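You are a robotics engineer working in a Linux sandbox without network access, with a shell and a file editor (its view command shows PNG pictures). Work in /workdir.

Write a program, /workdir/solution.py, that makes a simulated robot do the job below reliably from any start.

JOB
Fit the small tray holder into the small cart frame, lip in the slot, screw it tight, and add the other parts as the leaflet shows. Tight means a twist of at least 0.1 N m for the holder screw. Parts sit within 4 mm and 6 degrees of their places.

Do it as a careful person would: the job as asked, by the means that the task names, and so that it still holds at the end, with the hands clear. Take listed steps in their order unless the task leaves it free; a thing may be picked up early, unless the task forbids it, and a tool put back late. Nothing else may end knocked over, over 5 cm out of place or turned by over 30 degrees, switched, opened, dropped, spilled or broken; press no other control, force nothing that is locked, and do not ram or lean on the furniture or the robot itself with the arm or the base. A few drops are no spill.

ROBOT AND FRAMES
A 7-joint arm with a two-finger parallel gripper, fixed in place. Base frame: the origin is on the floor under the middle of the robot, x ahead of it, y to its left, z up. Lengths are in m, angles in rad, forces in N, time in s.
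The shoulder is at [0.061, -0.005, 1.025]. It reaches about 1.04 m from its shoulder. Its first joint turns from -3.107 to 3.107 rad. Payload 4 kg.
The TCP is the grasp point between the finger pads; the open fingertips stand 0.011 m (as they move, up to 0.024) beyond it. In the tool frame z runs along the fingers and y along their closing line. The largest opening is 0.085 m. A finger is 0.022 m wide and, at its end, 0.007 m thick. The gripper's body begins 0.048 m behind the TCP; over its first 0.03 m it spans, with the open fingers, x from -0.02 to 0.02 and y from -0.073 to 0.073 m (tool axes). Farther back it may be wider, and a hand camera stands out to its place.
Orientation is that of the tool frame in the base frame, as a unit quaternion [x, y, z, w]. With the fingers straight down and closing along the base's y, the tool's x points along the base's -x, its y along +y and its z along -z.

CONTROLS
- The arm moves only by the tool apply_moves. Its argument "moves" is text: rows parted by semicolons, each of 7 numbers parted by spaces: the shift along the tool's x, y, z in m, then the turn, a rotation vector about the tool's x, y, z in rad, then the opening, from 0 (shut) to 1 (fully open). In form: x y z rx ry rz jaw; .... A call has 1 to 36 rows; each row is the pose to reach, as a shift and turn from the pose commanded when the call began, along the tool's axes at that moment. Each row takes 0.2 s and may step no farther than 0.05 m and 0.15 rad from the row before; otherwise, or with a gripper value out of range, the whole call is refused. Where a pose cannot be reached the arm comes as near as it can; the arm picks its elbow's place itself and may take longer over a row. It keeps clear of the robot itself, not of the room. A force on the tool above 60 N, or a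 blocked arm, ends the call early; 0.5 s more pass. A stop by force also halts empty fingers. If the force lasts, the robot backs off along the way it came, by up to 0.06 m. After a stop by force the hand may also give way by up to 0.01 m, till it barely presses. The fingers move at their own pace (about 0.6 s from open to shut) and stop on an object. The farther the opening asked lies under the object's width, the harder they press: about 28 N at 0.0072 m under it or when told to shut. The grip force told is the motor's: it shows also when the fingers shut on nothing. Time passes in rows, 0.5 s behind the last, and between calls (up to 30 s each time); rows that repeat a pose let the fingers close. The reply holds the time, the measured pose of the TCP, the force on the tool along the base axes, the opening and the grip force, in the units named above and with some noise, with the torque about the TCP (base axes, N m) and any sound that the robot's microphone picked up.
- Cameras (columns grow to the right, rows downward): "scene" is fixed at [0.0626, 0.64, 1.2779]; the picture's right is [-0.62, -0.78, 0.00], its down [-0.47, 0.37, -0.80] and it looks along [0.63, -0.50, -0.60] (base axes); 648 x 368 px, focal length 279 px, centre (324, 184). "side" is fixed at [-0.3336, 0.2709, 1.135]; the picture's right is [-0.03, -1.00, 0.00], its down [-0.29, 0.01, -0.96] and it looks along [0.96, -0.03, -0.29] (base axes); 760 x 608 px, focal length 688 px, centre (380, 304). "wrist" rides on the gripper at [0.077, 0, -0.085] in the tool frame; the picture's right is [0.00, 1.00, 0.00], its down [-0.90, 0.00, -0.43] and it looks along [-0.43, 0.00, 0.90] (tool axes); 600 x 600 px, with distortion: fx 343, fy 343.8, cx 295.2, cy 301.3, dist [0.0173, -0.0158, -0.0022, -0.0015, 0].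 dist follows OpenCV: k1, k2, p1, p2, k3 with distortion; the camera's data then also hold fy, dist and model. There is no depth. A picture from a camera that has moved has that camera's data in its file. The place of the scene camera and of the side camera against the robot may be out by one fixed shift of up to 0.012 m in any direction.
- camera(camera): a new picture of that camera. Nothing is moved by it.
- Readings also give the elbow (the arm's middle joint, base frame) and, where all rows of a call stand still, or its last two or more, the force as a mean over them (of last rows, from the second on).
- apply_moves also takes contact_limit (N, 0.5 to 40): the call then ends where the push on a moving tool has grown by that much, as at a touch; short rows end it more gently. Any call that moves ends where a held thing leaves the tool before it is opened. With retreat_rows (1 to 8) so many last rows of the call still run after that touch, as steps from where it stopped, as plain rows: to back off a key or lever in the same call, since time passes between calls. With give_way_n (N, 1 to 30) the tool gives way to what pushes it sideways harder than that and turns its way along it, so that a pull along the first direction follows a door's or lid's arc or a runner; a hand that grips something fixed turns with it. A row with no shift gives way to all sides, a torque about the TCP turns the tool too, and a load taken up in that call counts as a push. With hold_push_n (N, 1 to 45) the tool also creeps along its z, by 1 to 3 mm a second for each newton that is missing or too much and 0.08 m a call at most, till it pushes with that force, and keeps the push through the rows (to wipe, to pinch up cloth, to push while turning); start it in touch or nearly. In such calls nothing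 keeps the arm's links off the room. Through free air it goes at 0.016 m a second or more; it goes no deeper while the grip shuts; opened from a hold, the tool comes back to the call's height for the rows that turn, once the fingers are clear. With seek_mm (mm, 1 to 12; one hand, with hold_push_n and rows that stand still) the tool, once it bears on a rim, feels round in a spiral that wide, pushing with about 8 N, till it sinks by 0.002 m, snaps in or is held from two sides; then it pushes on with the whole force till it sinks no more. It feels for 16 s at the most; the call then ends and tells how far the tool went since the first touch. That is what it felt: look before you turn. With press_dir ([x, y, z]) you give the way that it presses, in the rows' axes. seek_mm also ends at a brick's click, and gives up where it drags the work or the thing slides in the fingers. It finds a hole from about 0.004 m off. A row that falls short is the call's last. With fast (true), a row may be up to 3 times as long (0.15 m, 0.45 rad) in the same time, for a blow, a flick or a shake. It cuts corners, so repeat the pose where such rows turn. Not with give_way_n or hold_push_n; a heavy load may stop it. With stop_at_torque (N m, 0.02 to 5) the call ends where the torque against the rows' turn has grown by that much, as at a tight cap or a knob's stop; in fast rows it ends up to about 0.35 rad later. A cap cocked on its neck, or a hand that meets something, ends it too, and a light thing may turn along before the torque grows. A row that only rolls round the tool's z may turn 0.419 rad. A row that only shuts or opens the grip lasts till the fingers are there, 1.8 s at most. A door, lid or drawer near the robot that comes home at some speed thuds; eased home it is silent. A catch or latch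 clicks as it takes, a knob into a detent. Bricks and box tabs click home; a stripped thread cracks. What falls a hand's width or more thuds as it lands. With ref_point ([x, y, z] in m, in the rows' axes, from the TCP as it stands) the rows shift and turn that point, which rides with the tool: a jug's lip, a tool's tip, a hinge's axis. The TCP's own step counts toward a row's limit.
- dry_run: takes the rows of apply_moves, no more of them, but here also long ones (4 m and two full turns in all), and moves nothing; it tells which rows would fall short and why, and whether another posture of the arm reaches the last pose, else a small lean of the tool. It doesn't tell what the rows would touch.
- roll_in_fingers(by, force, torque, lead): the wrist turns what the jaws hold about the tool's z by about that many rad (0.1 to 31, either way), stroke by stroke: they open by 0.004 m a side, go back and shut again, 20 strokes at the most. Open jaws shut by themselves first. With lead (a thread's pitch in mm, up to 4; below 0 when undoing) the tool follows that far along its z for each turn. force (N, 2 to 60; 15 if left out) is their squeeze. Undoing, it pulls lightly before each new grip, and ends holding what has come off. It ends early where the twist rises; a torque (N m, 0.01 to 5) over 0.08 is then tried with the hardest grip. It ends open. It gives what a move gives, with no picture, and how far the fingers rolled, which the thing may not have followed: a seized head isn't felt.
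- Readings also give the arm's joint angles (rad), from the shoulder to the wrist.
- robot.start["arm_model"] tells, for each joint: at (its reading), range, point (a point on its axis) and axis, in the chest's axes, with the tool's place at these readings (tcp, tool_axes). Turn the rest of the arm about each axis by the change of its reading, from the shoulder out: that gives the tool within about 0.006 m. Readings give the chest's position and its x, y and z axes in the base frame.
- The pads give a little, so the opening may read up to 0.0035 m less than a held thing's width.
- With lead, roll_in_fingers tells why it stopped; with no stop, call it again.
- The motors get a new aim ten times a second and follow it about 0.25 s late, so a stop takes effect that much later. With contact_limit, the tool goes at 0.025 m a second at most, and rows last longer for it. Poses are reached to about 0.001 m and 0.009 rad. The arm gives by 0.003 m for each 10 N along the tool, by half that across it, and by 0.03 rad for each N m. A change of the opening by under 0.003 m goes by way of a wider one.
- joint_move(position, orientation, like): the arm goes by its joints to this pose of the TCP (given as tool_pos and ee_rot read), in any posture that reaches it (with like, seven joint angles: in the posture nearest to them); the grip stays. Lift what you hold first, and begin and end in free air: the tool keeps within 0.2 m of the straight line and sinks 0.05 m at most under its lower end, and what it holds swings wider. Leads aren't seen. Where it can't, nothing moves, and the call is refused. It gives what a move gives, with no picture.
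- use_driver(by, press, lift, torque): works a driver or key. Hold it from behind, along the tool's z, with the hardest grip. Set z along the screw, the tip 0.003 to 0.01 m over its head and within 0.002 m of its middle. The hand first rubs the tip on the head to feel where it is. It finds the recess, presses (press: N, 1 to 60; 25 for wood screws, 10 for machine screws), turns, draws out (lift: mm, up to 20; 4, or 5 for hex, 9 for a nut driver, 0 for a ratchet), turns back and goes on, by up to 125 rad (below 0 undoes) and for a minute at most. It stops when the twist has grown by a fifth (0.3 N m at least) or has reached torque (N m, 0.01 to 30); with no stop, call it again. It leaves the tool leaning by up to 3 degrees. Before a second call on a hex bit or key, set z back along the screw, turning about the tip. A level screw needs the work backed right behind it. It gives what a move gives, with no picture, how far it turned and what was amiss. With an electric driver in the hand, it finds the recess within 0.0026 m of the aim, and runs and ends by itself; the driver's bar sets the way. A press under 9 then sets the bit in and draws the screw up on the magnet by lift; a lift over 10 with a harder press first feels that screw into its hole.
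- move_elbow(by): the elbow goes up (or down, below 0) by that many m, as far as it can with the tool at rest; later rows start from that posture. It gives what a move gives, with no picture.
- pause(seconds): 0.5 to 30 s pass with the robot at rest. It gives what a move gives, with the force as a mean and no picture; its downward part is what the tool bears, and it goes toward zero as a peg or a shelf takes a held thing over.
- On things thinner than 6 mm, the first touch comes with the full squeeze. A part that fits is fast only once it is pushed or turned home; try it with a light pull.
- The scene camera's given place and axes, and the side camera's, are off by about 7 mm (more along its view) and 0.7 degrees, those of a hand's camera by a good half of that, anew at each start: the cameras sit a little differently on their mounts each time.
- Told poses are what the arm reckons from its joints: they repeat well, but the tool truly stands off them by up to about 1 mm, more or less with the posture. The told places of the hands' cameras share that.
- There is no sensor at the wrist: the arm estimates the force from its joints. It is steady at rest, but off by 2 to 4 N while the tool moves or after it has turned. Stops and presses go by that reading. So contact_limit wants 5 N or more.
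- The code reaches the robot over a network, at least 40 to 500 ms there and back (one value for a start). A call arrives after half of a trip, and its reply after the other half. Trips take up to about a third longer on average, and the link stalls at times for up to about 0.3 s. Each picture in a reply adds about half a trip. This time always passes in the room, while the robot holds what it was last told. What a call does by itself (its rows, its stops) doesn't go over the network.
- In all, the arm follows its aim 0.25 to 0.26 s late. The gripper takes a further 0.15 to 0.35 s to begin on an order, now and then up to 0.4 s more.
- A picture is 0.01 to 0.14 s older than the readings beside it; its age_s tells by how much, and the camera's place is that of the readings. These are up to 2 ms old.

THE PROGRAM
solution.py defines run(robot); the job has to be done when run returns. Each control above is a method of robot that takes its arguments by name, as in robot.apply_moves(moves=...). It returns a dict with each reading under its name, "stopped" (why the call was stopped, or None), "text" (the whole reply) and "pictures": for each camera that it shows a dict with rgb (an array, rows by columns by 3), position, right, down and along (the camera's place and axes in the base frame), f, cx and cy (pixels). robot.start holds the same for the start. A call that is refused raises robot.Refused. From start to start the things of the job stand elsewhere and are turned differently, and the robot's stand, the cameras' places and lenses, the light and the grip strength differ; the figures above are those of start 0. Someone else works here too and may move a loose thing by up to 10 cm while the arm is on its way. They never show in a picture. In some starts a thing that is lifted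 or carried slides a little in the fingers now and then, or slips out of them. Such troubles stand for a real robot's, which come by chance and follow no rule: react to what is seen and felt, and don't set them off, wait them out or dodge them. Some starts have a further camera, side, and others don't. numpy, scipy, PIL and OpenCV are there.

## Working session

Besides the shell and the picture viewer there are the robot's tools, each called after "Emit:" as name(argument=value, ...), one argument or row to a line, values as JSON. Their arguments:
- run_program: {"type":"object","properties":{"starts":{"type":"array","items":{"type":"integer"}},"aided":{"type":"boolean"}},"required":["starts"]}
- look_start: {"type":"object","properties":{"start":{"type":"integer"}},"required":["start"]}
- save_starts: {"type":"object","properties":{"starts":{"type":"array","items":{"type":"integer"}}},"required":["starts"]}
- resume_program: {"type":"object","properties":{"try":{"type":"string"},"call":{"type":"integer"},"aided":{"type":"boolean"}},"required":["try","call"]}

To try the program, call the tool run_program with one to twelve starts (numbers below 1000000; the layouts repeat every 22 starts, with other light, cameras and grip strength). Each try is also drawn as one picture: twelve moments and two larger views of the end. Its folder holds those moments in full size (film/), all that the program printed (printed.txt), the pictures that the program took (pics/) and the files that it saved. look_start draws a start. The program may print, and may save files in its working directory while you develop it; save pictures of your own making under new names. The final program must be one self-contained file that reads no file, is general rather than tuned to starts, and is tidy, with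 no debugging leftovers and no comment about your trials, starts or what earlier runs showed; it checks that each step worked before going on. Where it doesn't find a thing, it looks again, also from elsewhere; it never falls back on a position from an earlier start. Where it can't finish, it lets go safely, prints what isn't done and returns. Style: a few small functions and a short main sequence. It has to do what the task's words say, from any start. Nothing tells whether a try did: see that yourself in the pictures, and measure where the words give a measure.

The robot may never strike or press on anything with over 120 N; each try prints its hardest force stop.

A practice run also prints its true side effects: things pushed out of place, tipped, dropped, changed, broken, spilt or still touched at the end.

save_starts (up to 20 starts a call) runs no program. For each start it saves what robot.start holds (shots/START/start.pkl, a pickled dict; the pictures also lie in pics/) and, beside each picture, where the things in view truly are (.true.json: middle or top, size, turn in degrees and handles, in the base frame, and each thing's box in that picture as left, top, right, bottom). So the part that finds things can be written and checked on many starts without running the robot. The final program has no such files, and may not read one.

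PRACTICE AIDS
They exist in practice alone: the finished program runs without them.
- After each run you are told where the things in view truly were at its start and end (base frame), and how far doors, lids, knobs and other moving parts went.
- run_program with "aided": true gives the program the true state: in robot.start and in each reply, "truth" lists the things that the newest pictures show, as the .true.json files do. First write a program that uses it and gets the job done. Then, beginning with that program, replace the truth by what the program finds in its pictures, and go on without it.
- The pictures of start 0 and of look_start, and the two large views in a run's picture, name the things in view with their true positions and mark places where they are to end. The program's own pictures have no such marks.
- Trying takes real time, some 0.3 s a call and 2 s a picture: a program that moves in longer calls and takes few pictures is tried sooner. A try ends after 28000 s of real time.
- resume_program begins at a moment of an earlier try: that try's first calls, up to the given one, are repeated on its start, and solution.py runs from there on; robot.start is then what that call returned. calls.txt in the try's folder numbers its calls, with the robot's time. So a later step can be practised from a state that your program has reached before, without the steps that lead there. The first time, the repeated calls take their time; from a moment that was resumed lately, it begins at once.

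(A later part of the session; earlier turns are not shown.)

```bash
cd /workdir; ls; wc -l dev/p*.py; cat dev/d.sh; ls dev
```

```text
dev
pics
runs
shots
solution.py
start0
  172 dev/p1_geom.py
   39 dev/p2_shapes.py
  293 dev/p3_view.py
  188 dev/p4_arm.py
  198 dev/p5_things.py
  150 dev/p6_plan.py
  405 dev/p7_job.py
   26 dev/p8_main.py
 1471 total
# d.sh RUN from-pattern [n] : compact log from a pattern on
sed -n "/$2/,\$p" /workdir/runs/$1/log.txt | grep -vE "move_elbow|^   base|^   w |SEEK|match [a-z ]* None|'heard': 'thud'" | sed -E "s/(first|second) screw/scr/g; s/(\[.[01]\.[0-9]+.)[^]]*\]/\1]/; s/  */ /g; s/\[ /[/g; s/ \]/]/g; s/(-?[0-9]+)\.[0-9]?([] ])/\1\2/g; s/'//g; s/roll.lean //; s/moved \[[^]]*\] //; s/stopped in row [0-9]+: //; s/the force on the tool changed.*/force/" | cut -c1-${4:-130} | head -${3:-20}
ba.py
base.py
build.py
cal.pkl
crops.py
cv.py
d.sh
dbg.py
drop.py
drops.py
dv.py
ev.py
ev.sh
exp.py
exp2.py
f.sh
frames.pkl
from_case.py
geofit.py
hv.py
log.sh
mk.sh
mk2.sh
mock.py
mont.py
offplan.py
ov.py
p1_geom.py
p2_shapes.py
p3_view.py
p4_arm.py
p5_things.py
p6_plan.py
p7_job.py
p8_main.py
rf.py
stock.py
sub.py
truth.py
ud.py
util.py
why.py
yaw.py
```

```bash
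cd /workdir; cat dev/p7_job.py dev/p8_main.py
```

```text
# ---------------------------------------------------------------- looking round the bench

FRAME_LABEL = np.array([[(x, y, 83.7) for x in range(26, 62, 2)] for y in range(99, 109, 2)]) * MM
MOUNT_PLAY = (4, 4, 4, 0.5, 0.5, 0.5)
SURVEY = (-240, -50), (-470, -50), (-470, 200), (-240, 200), (0, 210), (260, 200), (490, 150), (490, -50), (260, -50), (0, -150)


class Bench:
    """Knows where the things are."""

    def __init__(self, robot):
        self.robot, self.arm, self.things = robot, Arm(robot), catalogue()
        (self.frame, self.block, self.leaflet, self.holder, self.tray, self.cup, self.foil,
         self.driver, self.strainer, self.clip, *self.screws) = self.things
        self.held = self.grip = self.planned = self.origin = None
        self.loose, self.given_way = list(SCREW_HOLES), []

    def others(self, thing=None):
        known = [(t.shape, t.pose) for t in self.things if t.pose is not None and t is not thing]
        return known + [(SURROUNDS, self.frame.pose)]

    def bodies(self):
        """What rides with the tool."""
        return hand(np.eye(4), self.arm.width) + ([(self.held.shape, inv(self.grip.tool))] if self.held else [])

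    def route(self, goal):
        """The stops on the way to a pose: by high places near the robot if something is in between."""
        arm = self.arm
        bodies = self.bodies() + hand(np.eye(4), arm.opening)[:self.held is None]

        def snags(stops):
            path = [T for start, stop in zip([None] + stops, stops) for T in arm.path(stop, 60, start)]
            hits = collides(bodies, [arm.aim] + path, self.others(self.held), 7)
            return sum(not reachable(T) for T in path) + hits * (3 if stops[1:] else 1000)

        routes = [[goal]] + [[high_place(arm.aim, lean), high_place(goal, lean), goal] for lean in (1, 0.5, 0)]
        return next((stops for stops in routes if not snags(stops)), None) or min(routes, key=snags)

    def travel(self, goal, exactly=True):
        """Go to a pose through free air."""
        arm = self.arm
        for stop in self.route(goal):
            stopped = arm.move(stop, 40)
            if arm.short and not close(arm.at, stop, 20, 10):
                stopped = arm.move(high_place(arm.aim)) or arm.swing(high_place(stop)) or arm.move(stop)
            need(not stopped, stopped)
        if abs(arm.joints[2]) > 0.6:
            arm.read(self.robot.move_elbow(by=0.3))
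        if exactly and not close(arm.at, goal, 1.5, 1.2):
            arm.go(goal)

    def look_at(self, point, distance, roll=0, lean=0):
        """A list with one view of a point, or with none if the hand cannot get there."""
        T = viewpoint(point, distance, roll, lean)
        if T is None or collides(self.bodies(), [T, T], self.others(), 15):
            return []
        self.travel(T, exactly=False)
        return [self.arm.look()]

    def find_frame(self):
        """Find the frame, and tell its rear by the label there."""
        arm, frame, views = self.arm, self.frame, []

        def view_from_afar(point, distance):
            arm.swing(viewpoint(point, distance, lean=8))
            self.robot.pause(seconds=0.5)
            return arm.look()

        for azimuth in (30, -30, 0, 60, -60):
            views.append(view_from_afar(apply(deg(z=azimuth), (0.55, 0, BENCH_Z)), 500))
            T = max(matches(frame, frame.rests, views, (pose((0.45, 0, BENCH_Z)), 0.45, 0.8), []), key=lambda m: m.score).pose
            if len(views) > 1 and viewpoint(T[:3, 3], 400) is not None:
                view = view_from_afar(T[:3, 3], 400)
                fits = [fit(FRAME, U, [view], play=(15, 15, 5, 0, 0, 5), reach=16) for U in turns(T, 90)]
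                T, share = max(fits, key=lambda f: f[1] + 2 * sample(view.tones, view.project(apply(f[0], FRAME_LABEL)))[..., 0].std())
                if share > 0.5:
                    frame.pose = pose((BENCH_Z - T[2, 3]) * UP) @ T
                    return view
        raise Fault("the frame is not to be seen")

    def take_stock(self):
        """Measure the frame from all sides, which also tells how the camera sits, and find everything else."""
        frame, views = self.frame, [self.find_frame()]
        for distance, roll, lean in ((330, 55, -10), (330, -125, 0), (330, 125, 0), (300, 0, 32)):
            views += self.look_at(apply(frame.pose, UP * 0.05), distance, roll, lean)
            frame.pose, _ = fit(FRAME, frame.pose, views, reach=16, mount_play=MOUNT_PLAY)
        for x, y in SURVEY:
            views += self.look_at((frame.pose @ mm(x, y))[:3, 3], 380)
        frame.pose, share = fit(FRAME, frame.pose, views, mount_play=MOUNT_PLAY)
        need(share > 0.5, "the frame could not be measured")
        block = frame.pose @ mm(-275, 100)
        self.block.pose, _ = fit(BLOCK, block, nearest_views(views, BLOCK, block, []), reach=16)
        for thing in self.things[2:]:
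            area = (frame.pose @ mm(0, 300), 0.36, 0.2) if thing is self.leaflet else (frame.pose @ mm(0, 80), 0.59, 0.32)
            match = best_match(thing, matches(thing, thing.rests, views, area, self.others()), views, self.others())
            thing.pose = match and match.pose
        for thing in self.things[3:]:
            if thing.pose is None:
                self.seek(thing)

    def seek(self, thing):
        """Look for a thing anew: where it was last, then all over the bench."""
        points, last = [(self.frame.pose @ mm(x, y))[:3, 3] for x, y in ((0, 0), *SURVEY)], None
        if thing.pose is not None:
            last = np.r_[thing.middle()[:2], BENCH_Z + 0.04]
            points = [last] + sorted(points, key=lambda point: norm(point - last)) + [last]
        self.arm.opening = 85
        for point in points:
            views = [view for roll, lean in ((-100, -12), (0, 22), (100, -12)) for view in self.look_at(point, 300, roll, lean)]
            if match := views and search(thing, point, point is last, views, self.others(thing)[:-1]):
                thing.pose = thing.spun(match.pose)
                thing.seated = any(thing.near(seat, 12 + 4 * thing.wobble, 40) for seat in thing.seats)
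                return
        raise Fault(f"the {thing.name} is not to be seen")

    def confirm(self, thing):
        """Look at a thing: False if it is not where it is thought to be; else its pose is refined."""
        view, others = self.arm.look(), self.others(thing)
        if thing.blurs(thing.pose) or len(view.outline(thing.shape, thing.pose, others)) < 20:
            return True
        T, share = thing.refit([view], others)
        if share > 0.52:
            thing.pose = T
        return share > 0.52


# ---------------------------------------------------------------- handling

TRIES = 8
ROUGHLY = 10, 5  # mm and degrees


class Worker(Bench):
    def pick(self, thing, grip, slant=UP):
        arm = self.arm
        arm.opening = grip.free
        self.travel(cruise(thing.pose @ grip.tool @ STAND_OFF, hand(np.eye(4), grip.free), slant, thing.top(thing.pose)))
        arm.ease(thing.pose @ grip.tool @ STAND_OFF)
        need(self.confirm(thing), f"the {thing.name} is not where it was")
        arm.go(thing.pose @ grip.tool @ STAND_OFF)
        need(arm.feel(thing.pose @ grip.tool, 3) < 2.5, f"something is in the way to the {thing.name}")
        need(arm.jaw(grip.squeeze) > min(0.5 * grip.width, 4), f"the fingers missed the {thing.name}")
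        tool = grip.tool @ pose((inv(thing.pose @ grip.tool) @ arm.at)[:3, 3] * [1, 0, 1])
        self.held, self.planned, self.grip = thing, grip, grip._replace(tool=tool)
        self.origin = thing.pose, self.frame if thing.seated else None
        thing.home = thing.pose if thing.home is None else thing.home

    def check_hold(self):
        """See that the held thing is still there, and how it sits in the fingers; returns the view."""
        arm, thing, tool, view = self.arm, self.held, self.grip.tool, self.arm.look()
        if thing is self.clip and 15 < arm.width < self.grip.width - 2:
            tool = squared(thing.shape, tool, arm.width)
        thing.pose, share = thing.in_hand(arm.at @ inv(tool), arm.at @ mm(z=fingertip(arm.width) - 5), view, self.others(thing))
        self.grip = self.grip._replace(tool=inv(thing.pose) @ arm.at)
        if arm.width < min(0.5 * self.grip.width, 4) or (self.grip.squeeze and share < 0.45):
            self.held = None
            raise Fault(f"the {thing.name} left the fingers")
        return view

    def lift(self, slant=UP):
        out = self.held.pose[:3, 2] if self.held.seated else slant
        self.arm.ease(pose(out * self.held.rise * MM) @ self.arm.aim, 15)
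        self.held.seated = False
        self.arm.go(cruise(self.arm.aim, self.bodies(), slant), 15, ROUGHLY)

    def line_up(self, goal, base, height):
        """Hold the thing so many mm over its goal and look at both; returns the corrected goal."""
        self.arm.ease(mm(z=height) @ goal @ self.grip.tool)
        view = self.check_hold()
        if base:
            T, share = fit(base.shape, base.pose, [view], self.others(base), (1, 1, 0, 0, 0, 0.1), pose(goal[:3, 3]), 12)
            if share > 0.52:
                goal, base.pose = T @ inv(base.pose) @ goal, T
        return goal

    def approach(self, goals, seated):
        """Take the held thing over the goal that best suits its hold; returns that goal and the slant to leave by."""
        thing = self.held
        for _ in range(3):
            ways = [(access(thing, T, self.planned, self.others(thing), seated), T) for T in goals]
            way, goal = min(ways, key=lambda pair: pair[0].cost + 10 * thing.top(pair[1]) / MM)
            need(way.cost < np.inf, f"the {thing.name} cannot be put there as it is held")
            thing.seats += (goal,) * seated
            self.travel(cruise(mm(z=thing.rise) @ goal @ self.grip.tool, self.bodies(), way.slant))
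            self.check_hold()
            if close(self.grip.tool, self.planned.tool, 6, 6):
                break
            if not seated:
                slipped = goal @ self.planned.tool @ inv(self.grip.tool)
                goals = [*goals, pose(max(0, BENCH_Z - thing.bottom(slipped)) * UP) @ slipped]
            self.planned = self.grip
        return goal, way.slant

    def place(self, goals, base=None):
        """Lower the held thing onto the bench, or into its seat in `base`, and let go."""
        arm, thing = self.arm, self.held
        goal, slant = self.approach(goals, base is not None)
        for along_pads in (0, 0, 4, -4):
            goal = self.line_up(goal, base, thing.rise)
            tool, arm.heard = mm(*np.cross(arm.aim[:3, 1], UP) * along_pads + thing.hover * UP) @ goal @ self.grip.tool, ""
            arm.go(mm(z=thing.rise - 5) @ tool, 5)
            gap = arm.feel(tool, 2)
            if gap > thing.drop + 1.5 and not thing.drags:
                gap = arm.peck(tool) if thing is self.driver else arm.seek_hole(tool)
            if gap < thing.drop + 1.5 and ((thing, base) != (self.clip, self.frame) or arm.snap_in(tool)):
                return self.release(goal, base is not None, slant)
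        raise Fault(f"the {thing.name} does not go down into its place")

    def drag(self, goal, slant):
        """Slide the held thing over the bench, and let go."""
        for T in track(self.arm.aim, mm(z=1) @ goal @ self.grip.tool)[4::4]:
            self.arm.ease(T, 15)
        self.release(goal, False, slant)

    def release(self, goal, seated, slant=UP):
        """Let go, draw back, and see that the thing stays at the goal."""
        arm, thing = self.arm, self.held
        arm.heard = ""
        arm.jaw(self.grip.free)
        thing.pose, thing.seated, self.held = goal, seated, None
        thing.seats += (goal,) * seated
        arm.go(arm.aim @ STAND_OFF, 8)
        seen = self.confirm(thing)
        arm.go(cruise(arm.aim, self.bodies(), slant, thing.top(goal)), 20, ROUGHLY)
        if not (seen and thing.sits(goal)) or "pop" in arm.heard:
            raise Astray(f"the {thing.name} does not sit as it should")

    def bring(self, thing, goals, base=None, holds=None):
        """Take a thing to one of the goals; False if there is no way to do so."""
        for _ in range(3):
            moves = plan(thing, holds or thing.grips, goals, self.others(thing), base is not None)
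            if not moves:
                return False
            move = moves[0]
            self.pick(thing, move.grip, move.slant_out)
            if not move.slide:
                self.lift(move.slant_out)
            if len(moves) == 1:
                self.place(goals, base)
                return True
            with suppress(Astray):
                if move.slide:
                    self.drag(move.goal, move.slant_in)
                else:
                    self.place([move.goal])
            self.seek(thing)
        return False

    def clear_spots(self, thing, T):
        """Free spots for a thing near a pose, outside the frame."""
        return list(islice((U for U in free_spots(thing.shape, T, self.others(thing), 18) if not self.in_frame(U)), 60))

    def set_aside(self, thing):
        """Take a thing to where it is easier to get at: upright into its hole in the block, or else into the open.

        What lies face down is tilted until it tips over by itself.
        """
        if thing.parking is not None and self.bring(thing, turns(self.block.pose @ thing.parking, 1), self.block):
            return
        ways = [(thing.laid(), thing.grips)]
        if thing.parking is not None:
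            ways += [(mm(z=2) @ thing.laid(), thing.rough_grips(self.frame.pose, *kind)) for kind in (FROM_ALL_SIDES, ALONG_A_WALL)]
        if thing.pose[2, 2] < -0.3:
            ways[0] = mm(z=3) @ thing.laid(lying(thing.shape, 120 if thing.pose[2, 2] < -0.9 else 25)), thing.grips
        with suppress(Astray):
            if not any(self.bring(thing, self.clear_spots(thing, T), holds=holds) for T, holds in ways if holds):
                raise Blocked(f"the hand cannot get at the {thing.name}")
        self.seek(thing)

    def make_room(self, thing):
        """Set aside the loose part that lies nearest to a thing, if there is one that has not given way before."""
        for gap, other in product((15, 40, 80), self.things):
            if (other.grips and not other.seated and other not in (thing, *self.given_way)
                    and touching((other.shape, other.pose), [(thing.shape, thing.pose)], gap)):
                self.given_way.append(other)
                self.seek(other)
                with suppress(Blocked):
                    return self.attempt(self.set_aside, other)

    def in_frame(self, T):
        return abs(apply(inv(self.frame.pose), T[:3, 3])[:2]).max() < 126 * MM

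    def put(self, thing, base, seat, holds=None):
        """Put a thing into its seat in another, unless it sits there."""
        for _ in range(5):
            goals = turns(base.pose @ seat, thing.symmetry)
            if (thing.seated and thing.sits(goals[0]) and thing is not self.clip) or self.bring(thing, goals, base, holds):
                return
            self.set_aside(thing)
        raise Fault(f"the {thing.name} cannot be brought in")

    def havens(self, thing):
        """Goals and bases where a held thing is safe: where it came from or in the block, else on the open bench."""
        T, base = self.origin
        yield (turns(self.block.pose @ thing.parking, 1), self.block) if thing.parking is not None and upright(T) else ([T], base)
        yield self.clear_spots(thing, thing.home)[:10], None

    def let_go(self):
        """Set down what is held, where it is safe, and draw the hand back."""
        arm, thing = self.arm, self.held
        for goals, base in self.havens(thing) if thing else []:
            with suppress(Fault, self.robot.Refused):
                self.check_hold()
                arm.feel(cruise(arm.aim, self.bodies()), 5, 10)
                self.place(goals, base)
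            if not self.held:
                break
        with suppress(Fault, self.robot.Refused):
            if self.held:
                arm.feel(pose((BENCH_Z - lowest(self.bodies(), arm.aim)) * UP) @ arm.aim, 3, 6)
        if thing:
            thing.pose, self.held = arm.at @ inv(self.grip.tool) if self.held else thing.pose, None
            arm.jaw(self.grip.free)
        if lowest(self.bodies(), arm.aim) < CRUISE_Z - 2 * MM:
            arm.feel(arm.aim @ STAND_OFF, 5, 15)
            arm.feel(cruise(arm.aim, self.bodies(), arm.aim[:3, 2] / arm.aim[2, 2]), 5, 15)

    def withdraw(self):
        """Let go of everything and take the hand well clear of the work."""
        with suppress(Fault, self.robot.Refused):
            self.let_go()
            self.travel(high_place(self.arm.aim))

    def attempt(self, step, thing, *details):
        """Do a step with a thing; after a mishap, find the thing again and start over."""
        for tries in range(1, TRIES + 1):
            try:
                return step(thing, *details)
            except (Fault, self.robot.Refused) as trouble:
                self.let_go()
                if tries == TRIES:
                    raise
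                if isinstance(trouble, Blocked):
                    self.make_room(thing)
            self.seek(thing)

    # ------------------------------------------------------------ the steps of the job

    def clear_frame(self):
        """Take out the parts that lie in the frame, where the holder would shut them in."""
        def ease_of_grip(thing):
            return min(access(thing, thing.pose, grip, self.others(thing), False).cost for grip in thing.grips)

        while inside := [thing for thing in self.things if thing.grips and self.in_frame(thing.pose)]:
            self.attempt(self.set_aside, min(inside, key=ease_of_grip) if inside[1:] else inside[0])

    def start_screw(self, screw, hole):
        """Put a screw into its hole and run it down with the fingers."""
        arm = self.arm
        if not (screw.seated and self.in_frame(screw.pose)):
            self.put(screw, self.frame, hole)
        self.pick(screw, min(FROM_ABOVE, key=lambda grip: strain(screw.pose @ grip.tool)))
        start, depth, down = arm.aim, 0, False
        for _ in range(10):
            reply = self.robot.roll_in_fingers(by=10, force=15, torque=0.04, lead=PITCH)
            stopped, rolled = arm.read(reply), reply["fingers rolled"]
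            depth = min(depth + PITCH * rolled / (2 * np.pi), THREAD)
            if down := "twist" in stopped and (depth > THREAD - 0.5 or rolled < 1):
                break
            arm.jaw(self.grip.free)
            arm.feel(mm(z=min(0, 2.7 - depth)) @ start, 2)
        self.release(self.frame.pose @ hole @ mm(z=-THREAD), True)
        need(down, f"the {screw.name} does not run down")

    def tighten(self, hole):
        """Turn the screw in a hole with the held screwdriver until the twist is reached."""
        arm = self.arm
        head = min(turns(self.frame.pose @ hole @ mm(z=22 - THREAD), 1), key=lambda T: strain(T @ self.grip.tool))
        self.travel(cruise(head @ self.grip.tool, self.bodies()))
        for _ in range(4):
            self.check_hold()
            need(close(self.grip.tool, self.planned.tool, 10, 30) and self.grip.tool[2, 2] < -np.cos(4 * DEG),
                 "the screwdriver sits askew in the fingers")
            head = self.line_up(head, self.frame, 11)
            ready = mm(z=7) @ head @ pose(turn=turn_of(self.planned.tool)) @ pose(-inv(self.grip.tool)[:3, 3])
            arm.go(ready, 5)
            stopped = arm.read(self.robot.use_driver(by=20, press=10, lift=4, torque=0.4))
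            arm.ease(mm(z=(ready - arm.aim)[2, 3] / MM + 2) @ arm.aim, 20)
            if "twist" in stopped:
                return
        raise Fault("a screw does not get tight")

    def drive_screws(self, driver):
        """Stand the screwdriver in the clip's hole, so that it can be taken from behind, and tighten the screws."""
        if self.loose:
            if not driver.seated:
                self.put(driver, self.frame, DRIVER_STAND, [grip for grip in driver.grips if not grip.cost])
            stand = max(turns(self.frame.pose @ DRIVER_STAND, 1), key=lambda T: T[:3, 0] @ driver.pose[:3, 0])
            self.pick(driver, min(FROM_BEHIND, key=lambda grip: strain(driver.pose @ grip.tool)))
            self.lift()
            while self.loose:
                self.tighten(self.loose[-1])
                self.loose.pop()
            self.place([stand], self.frame)

    def put_back(self, driver):
        """Lay the screwdriver where it was found. While it stands, it may be taken by any of its four sides."""
        middle = pose(driver.shape.middle)
        for _ in range(4):
            if close(driver.pose @ middle, driver.home @ middle, 20, 15) or self.bring(driver, [driver.home]):
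                return
            driver.pose = driver.pose @ deg(z=90 * driver.seated)
        raise Fault("the screwdriver cannot be put back")


def steps(w):
    return [
        ("find the parts", w.take_stock),
        ("clear the frame", w.clear_frame),
        ("fit the holder", lambda: w.attempt(w.put, w.holder, w.frame, mm(z=47))),
        ("put in the first screw", lambda: w.attempt(w.start_screw, w.screws[0], SCREW_HOLES[0])),
        ("put in the second screw", lambda: w.attempt(w.start_screw, w.screws[1], SCREW_HOLES[1])),
        ("tighten the screws", lambda: w.attempt(w.drive_screws, w.driver)),
        ("put the screwdriver back", lambda: w.attempt(w.put_back, w.driver)),
        ("hang in the cup", lambda: w.attempt(w.put, w.cup, w.holder, mm(z=-26.8))),
        ("lay in the foil insert", lambda: w.attempt(w.put, w.foil, w.holder, mm(z=-25.3))),
        ("lay on the drip tray", lambda: w.attempt(w.put, w.tray, w.holder, mm(z=18.9))),
        ("put in the strainer", lambda: w.attempt(w.put, w.strainer, w.tray, mm(z=-5))),
        ("push in the hose clip", lambda: w.attempt(w.put, w.clip, w.frame, CLIP_HOLE, PRESSING))]


def run(robot):
    worker = Worker(robot)
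    todo = steps(worker)
    try:
        while todo:
            todo[0][1]()
            del todo[0]
    except (Fault, robot.Refused) as trouble:
        print(f"Stopped: {trouble}. Not done: {', '.join(name for name, _ in todo)}.")
    worker.withdraw()
```

```bash
cd /workdir; cat dev/p4_arm.py dev/p5_things.py
```

```text
# ---------------------------------------------------------------- the arm

class Fault(Exception):
    """A step did not work out."""


class Astray(Fault):
    """A thing did not stay as it was put."""


class Blocked(Fault):
    """The hand cannot get at a thing."""


def need(condition, trouble):
    if not condition:
        raise Fault(trouble)


def fingertip(width):
    """How far the fingertips stand beyond the TCP (mm) at an opening (mm)."""
    return np.sqrt(57.15 ** 2 - (width / 2 - 5.4) ** 2) - 32.45


@lru_cache(None)
def fingers(width):
    h, t = width / 2, fingertip(width)
    return Shape(faint=mirrored(
        box(-11, 11, h, h + 7.5, t - 20, t), box(-11, 11, h, h + 14, t - 38, t - 22) + oblong(-7, 7, h, h + 12, t - 6),
        oblong(-14, 14, h, h + 18, t - 36) + oblong(-20, 20, h, h + 21, t - 44) + oblong(-14, 14, h, h + 32, t - 46)
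        + oblong(-20, 20, 6, 24, -95) + box(-14, 14, 6, 68, -95, -62 - h / 3), axis=1)
        + [box(-20, 20, -40, 40, -95, -55), ring(39, -75) + ring(39, -100)], step=5)


WRIST = Shape(faint=[ring(40, -88) + ring(52, -97) + ring(52, -330), box(40, 104, -24, 24, -130, -76)], step=10)


def hand(T, width):
    return [(fingers(round(width)), T), (WRIST, T)]


def facing(heading):
    """Fingers straight down, with the camera toward a heading (degrees)."""
    return deg(z=heading) @ deg(x=180)


def polar(T):
    """A tool pose as azimuth, radius, height, roll against the azimuth, and lean about two axes."""
    x, y, _ = T[:3, 3] - SHOULDER
    quat = Rotation.from_matrix((T @ facing(0))[:3, :3]).as_quat()
    azimuth, heading = np.arctan2(y, x), 2 * np.arctan2(quat[2], quat[3])
    return np.r_[azimuth, np.hypot(x, y), T[2, 3], wrap(heading - azimuth), turn_of(facing(heading / DEG).T @ T)[:2]]


def from_polar(azimuth, radius, height, roll, *lean):
    return (pose(SHOULDER * [1, 1, 0], azimuth * UP) @ pose((radius, 0, height))
            @ facing(roll / DEG) @ pose(turn=(*lean, 0)))


def reachable(T):
    """Whether the arm, elbow up, takes a tool pose well inside its joints' ranges."""
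    wrist = T[:3, 3] - HAND_LENGTH * T[:3, 2] - SHOULDER
    span = norm(wrist)
    if not 0.258 < span < 0.728 or abs(polar(T)[3]) > 3.0:
        return False
    pitch = np.arccos(wrist[2] / span) + np.arccos((span ** 2 + FOREARM ** 2 - UPPER_ARM ** 2) / (2 * span * FOREARM))
    R = (pose(turn=np.arctan2(wrist[1], wrist[0]) * UP) @ pose(turn=(0, pitch, 0))).T @ T
    return abs(np.arctan2(R[1, 2], R[0, 2])) < 1.9 and R[2, 2] > np.cos(1.97) and abs(np.arctan2(R[2, 1], R[2, 0])) < 3.0


def viewpoint(point, distance, roll=0, lean=0):
    """A tool pose that shows a point from a distance (mm), leaning as near to `lean` as the arm reaches."""
    x, y, _ = point - SHOULDER
    for more in sorted(range(-25, 61, 5), key=abs):
        T = (pose(point, np.arctan2(y, x) * UP) @ deg(y=-lean - more) @ facing(roll)
             @ mm(0.12 * distance - 77, 0, 85 - distance))
        if reachable(T):
            return T


class Arm:
    """Moves, grips and looks. `at` is the measured pose of the tool and `aim` the commanded one."""

    def __init__(self, robot):
        self.robot, self.mount, self.opening, self.aim, self.heard = robot, np.eye(4), 85, None, ""
        self.read(robot.start)

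    def read(self, reply):
        self.at = pose(reply["tool_pos"], Rotation.from_quat(reply["ee_rot"]).as_rotvec())
        self.width, self.joints = reply["grip_width"] / MM, reply["joint angles"]
        self.short = any(key.startswith("out of reach") for key in reply)
        self.heard += str(reply.get("heard") or "")
        aim = self.at if self.aim is None else self.aim
        self.aim = (pose(np.clip((aim - self.at)[:3, 3], -0.6 * MM, 0.6 * MM)) @ self.at
                    @ pose(turn=np.clip(turn_of(inv(self.at) @ aim), -0.006, 0.006)))
        return reply.get("stopped") or ""

    def rows(self, poses, **options):
        steps = [inv(self.aim) @ T for T in poses]
        moves = "; ".join(" ".join(f"{v:.6f}" for v in (*T[:3, 3], *turn_of(T), self.opening / 85)) for T in steps)
        reply = self.robot.apply_moves(moves=moves, **options)
        self.aim = poses[-1]
        return self.read(reply)

    def path(self, goal, step, start=None):
        """Poses that lead to the goal round the robot's column, without overwinding the wrist."""
        a, b = polar(self.aim if start is None else start), polar(goal)
        if start is None:
            a[3] = b[3] + wrap(a[3] - b[3]) if abs(wrap(a[3] - b[3])) < 0.15 else self.joints[6] + wrap(a[3] - self.joints[6])
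        change = b - a
        shift = norm(change[:3] * [max(a[1], b[1]), 1, 1])
        turn = np.hypot(change[0] + change[3], norm(change[4:]))
        count = int(max(shift / (step * MM), turn / 0.11)) + 1
        return [from_polar(*(a + change * k / count)) for k in range(1, count + 1)]

    def move(self, goal, step=35, **options):
        """Go toward a pose in steps of so many mm; returns why the arm was stopped, if it was."""
        while True:
            poses = self.path(goal, step) + [goal]
            stopped = self.rows(poses[:26], **options)
            if stopped or self.short or len(poses) <= 26:
                return stopped

    def go(self, goal, step=35, within=(1.5, 1.2)):
        """Go to a pose that has to be reached within so many mm and degrees."""
        for _ in range(3):
            stopped = self.move(goal, step)
            need(not stopped, stopped)
            if close(self.at, goal, *within):
                return
        raise Fault("a pose is out of reach")

    def feel(self, goal, step, limit=8):
        """Go toward a pose until something is touched; returns how many mm are left."""
        left = np.inf
        while True:
            need("left the tool" not in self.move(goal, step, contact_limit=limit), "the held thing fell")
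            before, left = left, norm((self.at - goal)[:3, 3]) / MM
            if left < 1.5 or left > before - 2:
                return left

    def ease(self, goal, limit=10):
        """Go gently to a pose that has to be reached."""
        need(self.feel(goal, 5, limit) < 3, "the hand met something on its way")

    def seek_hole(self, goal):
        """Feel for a hole under the held thing and push it in; returns how many mm it stays over the goal."""
        self.rows([self.aim] * 3, hold_push_n=8, seek_mm=3, press_dir=(-UP @ self.aim[:3, :3]).tolist())
        gap = (self.at - goal)[2, 3] / MM
        self.rows([mm(z=3) @ self.aim])
        return gap

    def peck(self, goal):
        """Probe round the spot where the held thing has met a rim, until it goes in; returns how many mm it stays over the goal."""
        clear = mm(z=2) @ self.aim
        for k in range(1, 13):
            shift = mm(*0.8 * np.sqrt(k) * deg(z=137.5 * k)[:2, 0])
            self.rows([pose((clear - self.aim)[2, 3] * UP) @ self.aim] * 2 + [shift @ clear])
            if (gap := self.feel(shift @ goal, 2)) < 10:
                break
        return gap

    def snap_in(self, goal):
        """Press the held thing home, with the arm as a spring; returns whether it has snapped."""
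        self.rows([mm(z=-depth) @ goal for depth in (1, 4, 6, 8, 10, 10, 10, 6, 3)])
        return self.heard.endswith("snap")

    def swing(self, goal):
        """Go to a pose in free air by the joints, so that the elbow stands straight up."""
        azimuth, _, _, roll, *_ = polar(goal).tolist()
        reply = self.robot.joint_move(position=goal[:3, 3].tolist(), like=[azimuth, 0.4, 0, 1.4, 0, 1.3, roll],
                                      orientation=Rotation.from_matrix(goal[:3, :3]).as_quat().tolist())
        self.aim = goal
        return self.read(reply)

    def jaw(self, opening):
        self.opening = opening
        if self.rows([self.aim]):
            self.rows([self.aim] * 4)
        return self.width

    def look(self):
        picture = self.robot.camera(camera="wrist")["pictures"]["wrist"]
        return View(picture, self.mount, hand(self.at, self.width)[:1])


# ---------------------------------------------------------------- the things and how to hold them

Grip = namedtuple("Grip", "tool width free squeeze cost margin", defaults=[1.5])


def either_way(values):
    return sorted({*values, *(-value for value in values)})


def grips(point, headings, leans, width, free, squeeze=0, depth=0, cost=0):
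    """Holds with the fingertips at a point of a thing, or a depth past it. The openings are in mm; `free` lets go."""
    return [Grip(mm(*point) @ facing(heading) @ deg(y=lean) @ mm(z=depth - fingertip(width)), width, free, squeeze, cost)
            for heading in headings for lean in either_way(leans)]


def variants(shape, holds):
    """The holds, shifted and leaned a little for tight corners, as far as the pads still meet the thing."""
    for grip, shift, lean in product(holds, (0, -6, 6), (0, 5)):
        tip = mm(z=fingertip(grip.width))
        T = grip.tool @ tip @ deg(y=lean) @ mm(shift)
        x, y, z = apply(inv(T), shape.points).T / MM
        if 2 * abs(y[(abs(x) < 8.5) & (z < -2.5)]).max(initial=0) > 0.8 * grip.width:
            yield grip._replace(tool=T @ inv(tip), cost=grip.cost + 2 * abs(shift))


def squared(shape, tool, width):
    """A hold after the thing has turned about its own axis between the closing fingers, down to a width."""
    return deg(z=min(range(-60, 61), key=lambda a: abs(np.ptp(shape.points @ (deg(z=a) @ tool)[:3, 1]) / MM + 0.7 - width)
                     + abs(a) / 20)) @ tool


def wall_grips(x, y, z, width, squeeze=0):
    """Holds on the four walls of a pan, to slide it over the bench."""
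    return [grip for sign in (-1, 1) for point, headings in (((sign * x, 0, z), ACROSS_X), ((0, sign * y, z), ACROSS_Y))
            for lean in LEANS for grip in grips(point + UP * lean / 6, headings, [lean], width, width + 16, squeeze)]


def low_grips(rest, z, width, free, height=1.3):
    """Holds on a lying thing, so far along its axis, with the fingers' lower corners just over the bench.

    Those that hide its tip from the camera have a cost.
    """
    x, y, _ = apply(rest, (0, 0, z * MM))
    return [Grip(inv(rest) @ pose((x, y, height * MM)) @ facing(heading) @ mm(lean / 45 * 11 - corner) @ deg(y=lean)
                 @ mm(corner, 0, -fingertip(width)), width, free, 0, 0 if heading else 25)
            for heading in ACROSS_Y for corner in (-11, 11) for lean in np.sign(corner) * np.array([0, 15, 32, 42, 52, 60])]


def lying(shape, tilt, spin=0):
    """A tilted shape, with its middle over the origin and its lowest point at that level."""
    R = deg(y=tilt) @ deg(z=spin)
    points = apply(R, shape.points)
    return pose(-np.r_[(points.min(0) + points.max(0))[:2] / 2, points[:, 2].min()]) @ R


@dataclass(eq=False)
class Thing:
    name: str
    shape: Shape
    symmetry: int = 360              # degrees after which it looks the same
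    rests: tuple = (np.eye(4),)      # how it may have been laid on the bench
    falls: tuple = ()                # how else it may lie after a fall
    tint: tuple = (0, -0.6, -1.1)    # how it differs from the bench: brightness, redness, yellowness
    level: float = 0.75              # the share of its height at which that shows best
    least: float = 0.12              # the weakest match that counts
    clear: float = 0.5               # the least share of its outline that has to show
    shiny: bool = False
    grips: tuple = ()
    drags: tuple = ()
    rise: float = 25                 # mm that take it out of its seat
    hover: float = 0                 # mm over its place at which it is let go
    drop: float = 3                  # mm by which it may stop short of that
    wobble: float = 0                # degrees by which it may lean in its seat
    parking: np.ndarray = None       # its hole in the wooden block
    pose: np.ndarray = None
    home: np.ndarray = None          # where it was first taken from
    seats: tuple = ()                # the seats that it has been taken to
    seated: bool = False

    def period(self, rest):
        """After how many degrees round the vertical it looks the same, lying so."""
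        return self.symmetry if abs(rest[2, 2]) > 0.95 else 360

    def middle(self):
        return apply(self.pose, self.shape.middle)

    def top(self, T):
        return apply(T, self.shape.points)[:, 2].max()

    def bottom(self, T):
        return apply(T, self.shape.points)[:, 2].min()

    def refit(self, views, others):
        """Its pose as the views show it, if it has hardly moved, and the share of its outline that they confirm."""
        lean = self.wobble * self.seated
        return fit(self.shape, self.pose, views, others, (4, 4, 0, lean, lean, 5), pose(self.middle()), 24 if lean else 12)

    def in_hand(self, was, pads, view, others):
        """Its pose between the pads, where it may have slid or swivelled, and the share of its outline that the view confirms."""
        play, best, share, support = (max(0.8, self.shape.radius * 20), 0.5, 3, 1, 6, 3), was, 0, 0
        for slip in [] if self.blurs(was) else SLIPS:
            T, part = fit(self.shape, pads @ slip @ inv(pads) @ was, [view], others, play, pads, 8 if slip is SLIPS[0] else 16)
            count = part * len(view.outline(self.shape, T, others))
            if slip is SLIPS[0] or (part > max(0.65, share + 0.12) and count > 1.15 * support):
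                best, share, support = T if part > 0.6 else was, part, count
        return best, share

    def spun(self, T):
        """Of the poses that look like a given one, that which keeps its last heading, or lies the way its holds are drawn."""
        def likeness(U):
            if upright(U) and self.pose is not None:
                return U[:3, 0] @ self.pose[:3, 0]
            return max(R[2, :3] @ U[2, :3] for R in [*self.rests, *self.falls])

        return max(turns(T, self.symmetry), key=likeness)

    def blurs(self, T):
        """Whether, at a pose, it mirrors its ground so that its outline does not show."""
        return self.shiny and abs(T[2, 2]) < 0.5

    def near(self, goal, shift, turn):
        """Whether it is within so many mm and degrees of a pose, or of one that looks the same."""
        middle = pose(self.shape.middle)
        return any(close(self.pose @ middle, goal @ deg(z=a) @ middle, shift, turn) for a in range(0, 360, self.symmetry))

    def sits(self, goal):
        return self.near(goal, 3.5 + self.wobble, 5 + self.wobble) if self.seated else self.near(goal, 8, 30)

    def laid(self, tilted=None):
        """The pose on the bench that is most like its present one, or a tilted one that faces the same way."""
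        rest = max([*self.rests, *self.falls], key=lambda R: R[2, :3] @ self.pose[2, :3])
        T = self.pose @ inv(rest)
        return pose((*T[:2, 3], BENCH_Z), np.arctan2(T[1, 0] - T[0, 1], T[0, 0] + T[1, 1]) * UP) @ (rest if tilted is None else tilted)

    def rough_grips(self, axes, headings, leans, sides, shifts, margin):
        """Holds on a small thing as it lies, good enough to take it into the open. The hand may lean sideways too."""
        points, holds = apply(self.pose, self.shape.points), []
        middle = pose(points.mean(0), turn_of(axes))
        for heading, lean, side, shift in product(headings, *map(either_way, (leans, sides, shifts))):
            corner = 11 * np.sign(lean)
            T = middle @ facing(heading) @ mm(shift + lean / 45 * 11 - corner, 0, 5) @ deg(y=lean) @ deg(x=side) @ mm(corner)
            span = apply(inv(T), points)[:, 1] / MM
            width = np.ptp(span)
            T = T @ mm(0, span.min() + width / 2, -fingertip(width))
            T = pose(max(0, points[:, 2].min() + 0.6 * MM - lowest(hand(np.eye(4), width + 9), T)) * UP) @ T
            x, _, z = apply(inv(T), points).T / MM
            covered = np.mean((abs(x) < 11) & (z < fingertip(width) - 1))
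            if covered > 0.15:
                holds.append(Grip(inv(self.pose) @ T, width, width + 9, 0, 2 * width + abs(side) + 200 * (1 - covered), margin))
        return holds


ACROSS_Y, ACROSS_X, ROUND, LEANS = (0, 180), (90, 270), range(0, 360, 15), (0, 10, 20, 30, 40)
ACROSS_CORNERS = (20, 25), (40, 100), (55, 45), (70, 20)  # angle and cost: near its diagonal, the clip slides along the pads
FROM_ALL_SIDES = ROUND, (0, 22, 45), (0, 22, 45), [0], 1.5
ALONG_A_WALL = ACROSS_X + ACROSS_Y, (0, 3, 6, 12), (0, 14, 28), (6, 9, 11, 13), 0
SLIPS = [np.eye(4), mm(z=5), *(mm(x) for x in (4.5, -4.5, 10, -10)), *(deg(y=a) for a in (7, -7, 14, -14, 22, -22))]
SCREW_HOLES = mm(-58, -99, 75), mm(58, -99, 75)
CLIP_HOLE = mm(106, 0, 76.8)
DRIVER_STAND = mm(106, 0, 0)
PITCH, THREAD = 1.0, 5.7  # mm: how far a screw goes in with each turn, and in all
FROM_ABOVE = grips((0, 0, 15), ROUND, [0], 10.6, 22)
PRESSING = grips((0, 0, 23), ACROSS_Y, (0, 10), 27.4, 39)
FROM_BEHIND = grips((0, 0, 156), ACROSS_Y, [0], 33, 52)


def catalogue():
    """All things, in the order in which they are sought."""
    screw, driver = lying(SCREW, 80.5), mm(z=-1.3) @ lying(DRIVER, 86.7)
    clip, clip_on_edge = lying(CLIP, 90), lying(CLIP, 90, 90)
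    return [
        Thing("frame", FRAME, 90, tint=(-1, -0.5, -0.5), least=0),
        Thing("block", BLOCK),
        Thing("leaflet", LEAFLET, 1, [deg(z=a) for a in (-8, -4, 0, 4, 8)], level=0, least=0, clear=0.25),
        Thing("tray holder", HOLDER, drop=5, grips=grips((0, 91.2, 33.5), ACROSS_Y, (0, 8, 16, 28), 26, 38),
              drags=[grip for x in (-84, 84) for grip in grips((x, -40, 48), ACROSS_X, LEANS, 1.5, 18)]),
        Thing("drip tray", TRAY, drags=wall_grips(80.5, 75.5, 23.5, 1.5),
              grips=[grip for a in LEANS[:3] for grip in grips((0, -68, 32.5 + a / 6), ACROSS_Y, [a], 12, 28)]),
        Thing("grease cup", CUP, 180, drags=wall_grips(50.5, 40.5, 22, 9),
              grips=grips((0, 0, 7), ACROSS_Y, LEANS[:3], 48, 38, 56) + grips((0, 0, 7), ACROSS_X, LEANS[:3], 67, 57, 75)),
        Thing("foil insert", FOIL, 180, hover=3, drags=wall_grips(45.6, 35.6, 25, 6, 9),
              grips=[grip for a in LEANS[:4] for grip in grips((0, 0, 27 + a / 6), ACROSS_Y, [a], 77, 85, 75.3)]),
        Thing("screwdriver", DRIVER, 1, [driver], tint=(-0.5, -1, -0.2), rise=98, wobble=3,
              grips=low_grips(driver, 152, 33, 50, 3)),
        Thing("strainer", STRAINER, 1, falls=(lying(STRAINER, 126.7), lying(STRAINER, 180)), tint=(0, 0, 1), level=0.35,
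              parking=mm(68, 0, 7),
              grips=grips((0, 0, 17.5), ROUND, LEANS, 14, 27) + grips((0, 0, 8), ACROSS_Y, range(70, 181, 10), 40, 52, depth=4)),
        Thing("hose clip", CLIP, 180, (np.eye(4), clip), (clip_on_edge, lying(CLIP, 180)), (0, 0.7, -0.3), parking=mm(18, 0, 4.8),
              grips=grips((0, 0, 23), ACROSS_X, LEANS, 17.4, 29) + grips((0, 0, 23), ACROSS_Y, (*LEANS, 150, 180), 27.4, 39)
              + [grip for a, cost in ACROSS_CORNERS for grip in grips((0, 0, 24), (a, -a, 180 + a, 180 - a), LEANS, 31, 40, cost=cost)]
              + low_grips(clip, 24, 27.4, 39) + low_grips(clip_on_edge, 24, 17.4, 29, 5)),
        *(Thing(name, SCREW, 1, falls=(screw, lying(SCREW, 180)), level=0.85, least=0.14, clear=0.72, shiny=True,
                drop=2, parking=mm(x, 0, 4),
                grips=[grip for a in LEANS for grip in grips((0, 0, max(14.5, 12 + a / 7)), ROUND, [a], 10.6, 22)]
                + low_grips(screw, 19.5, 10.6, 22, 0.5) + grips((0, 0, 13), ACROSS_Y, (150, 180), 5.7, 18))
          for name, x in (("first screw", -28), ("second screw", -72)))]
```

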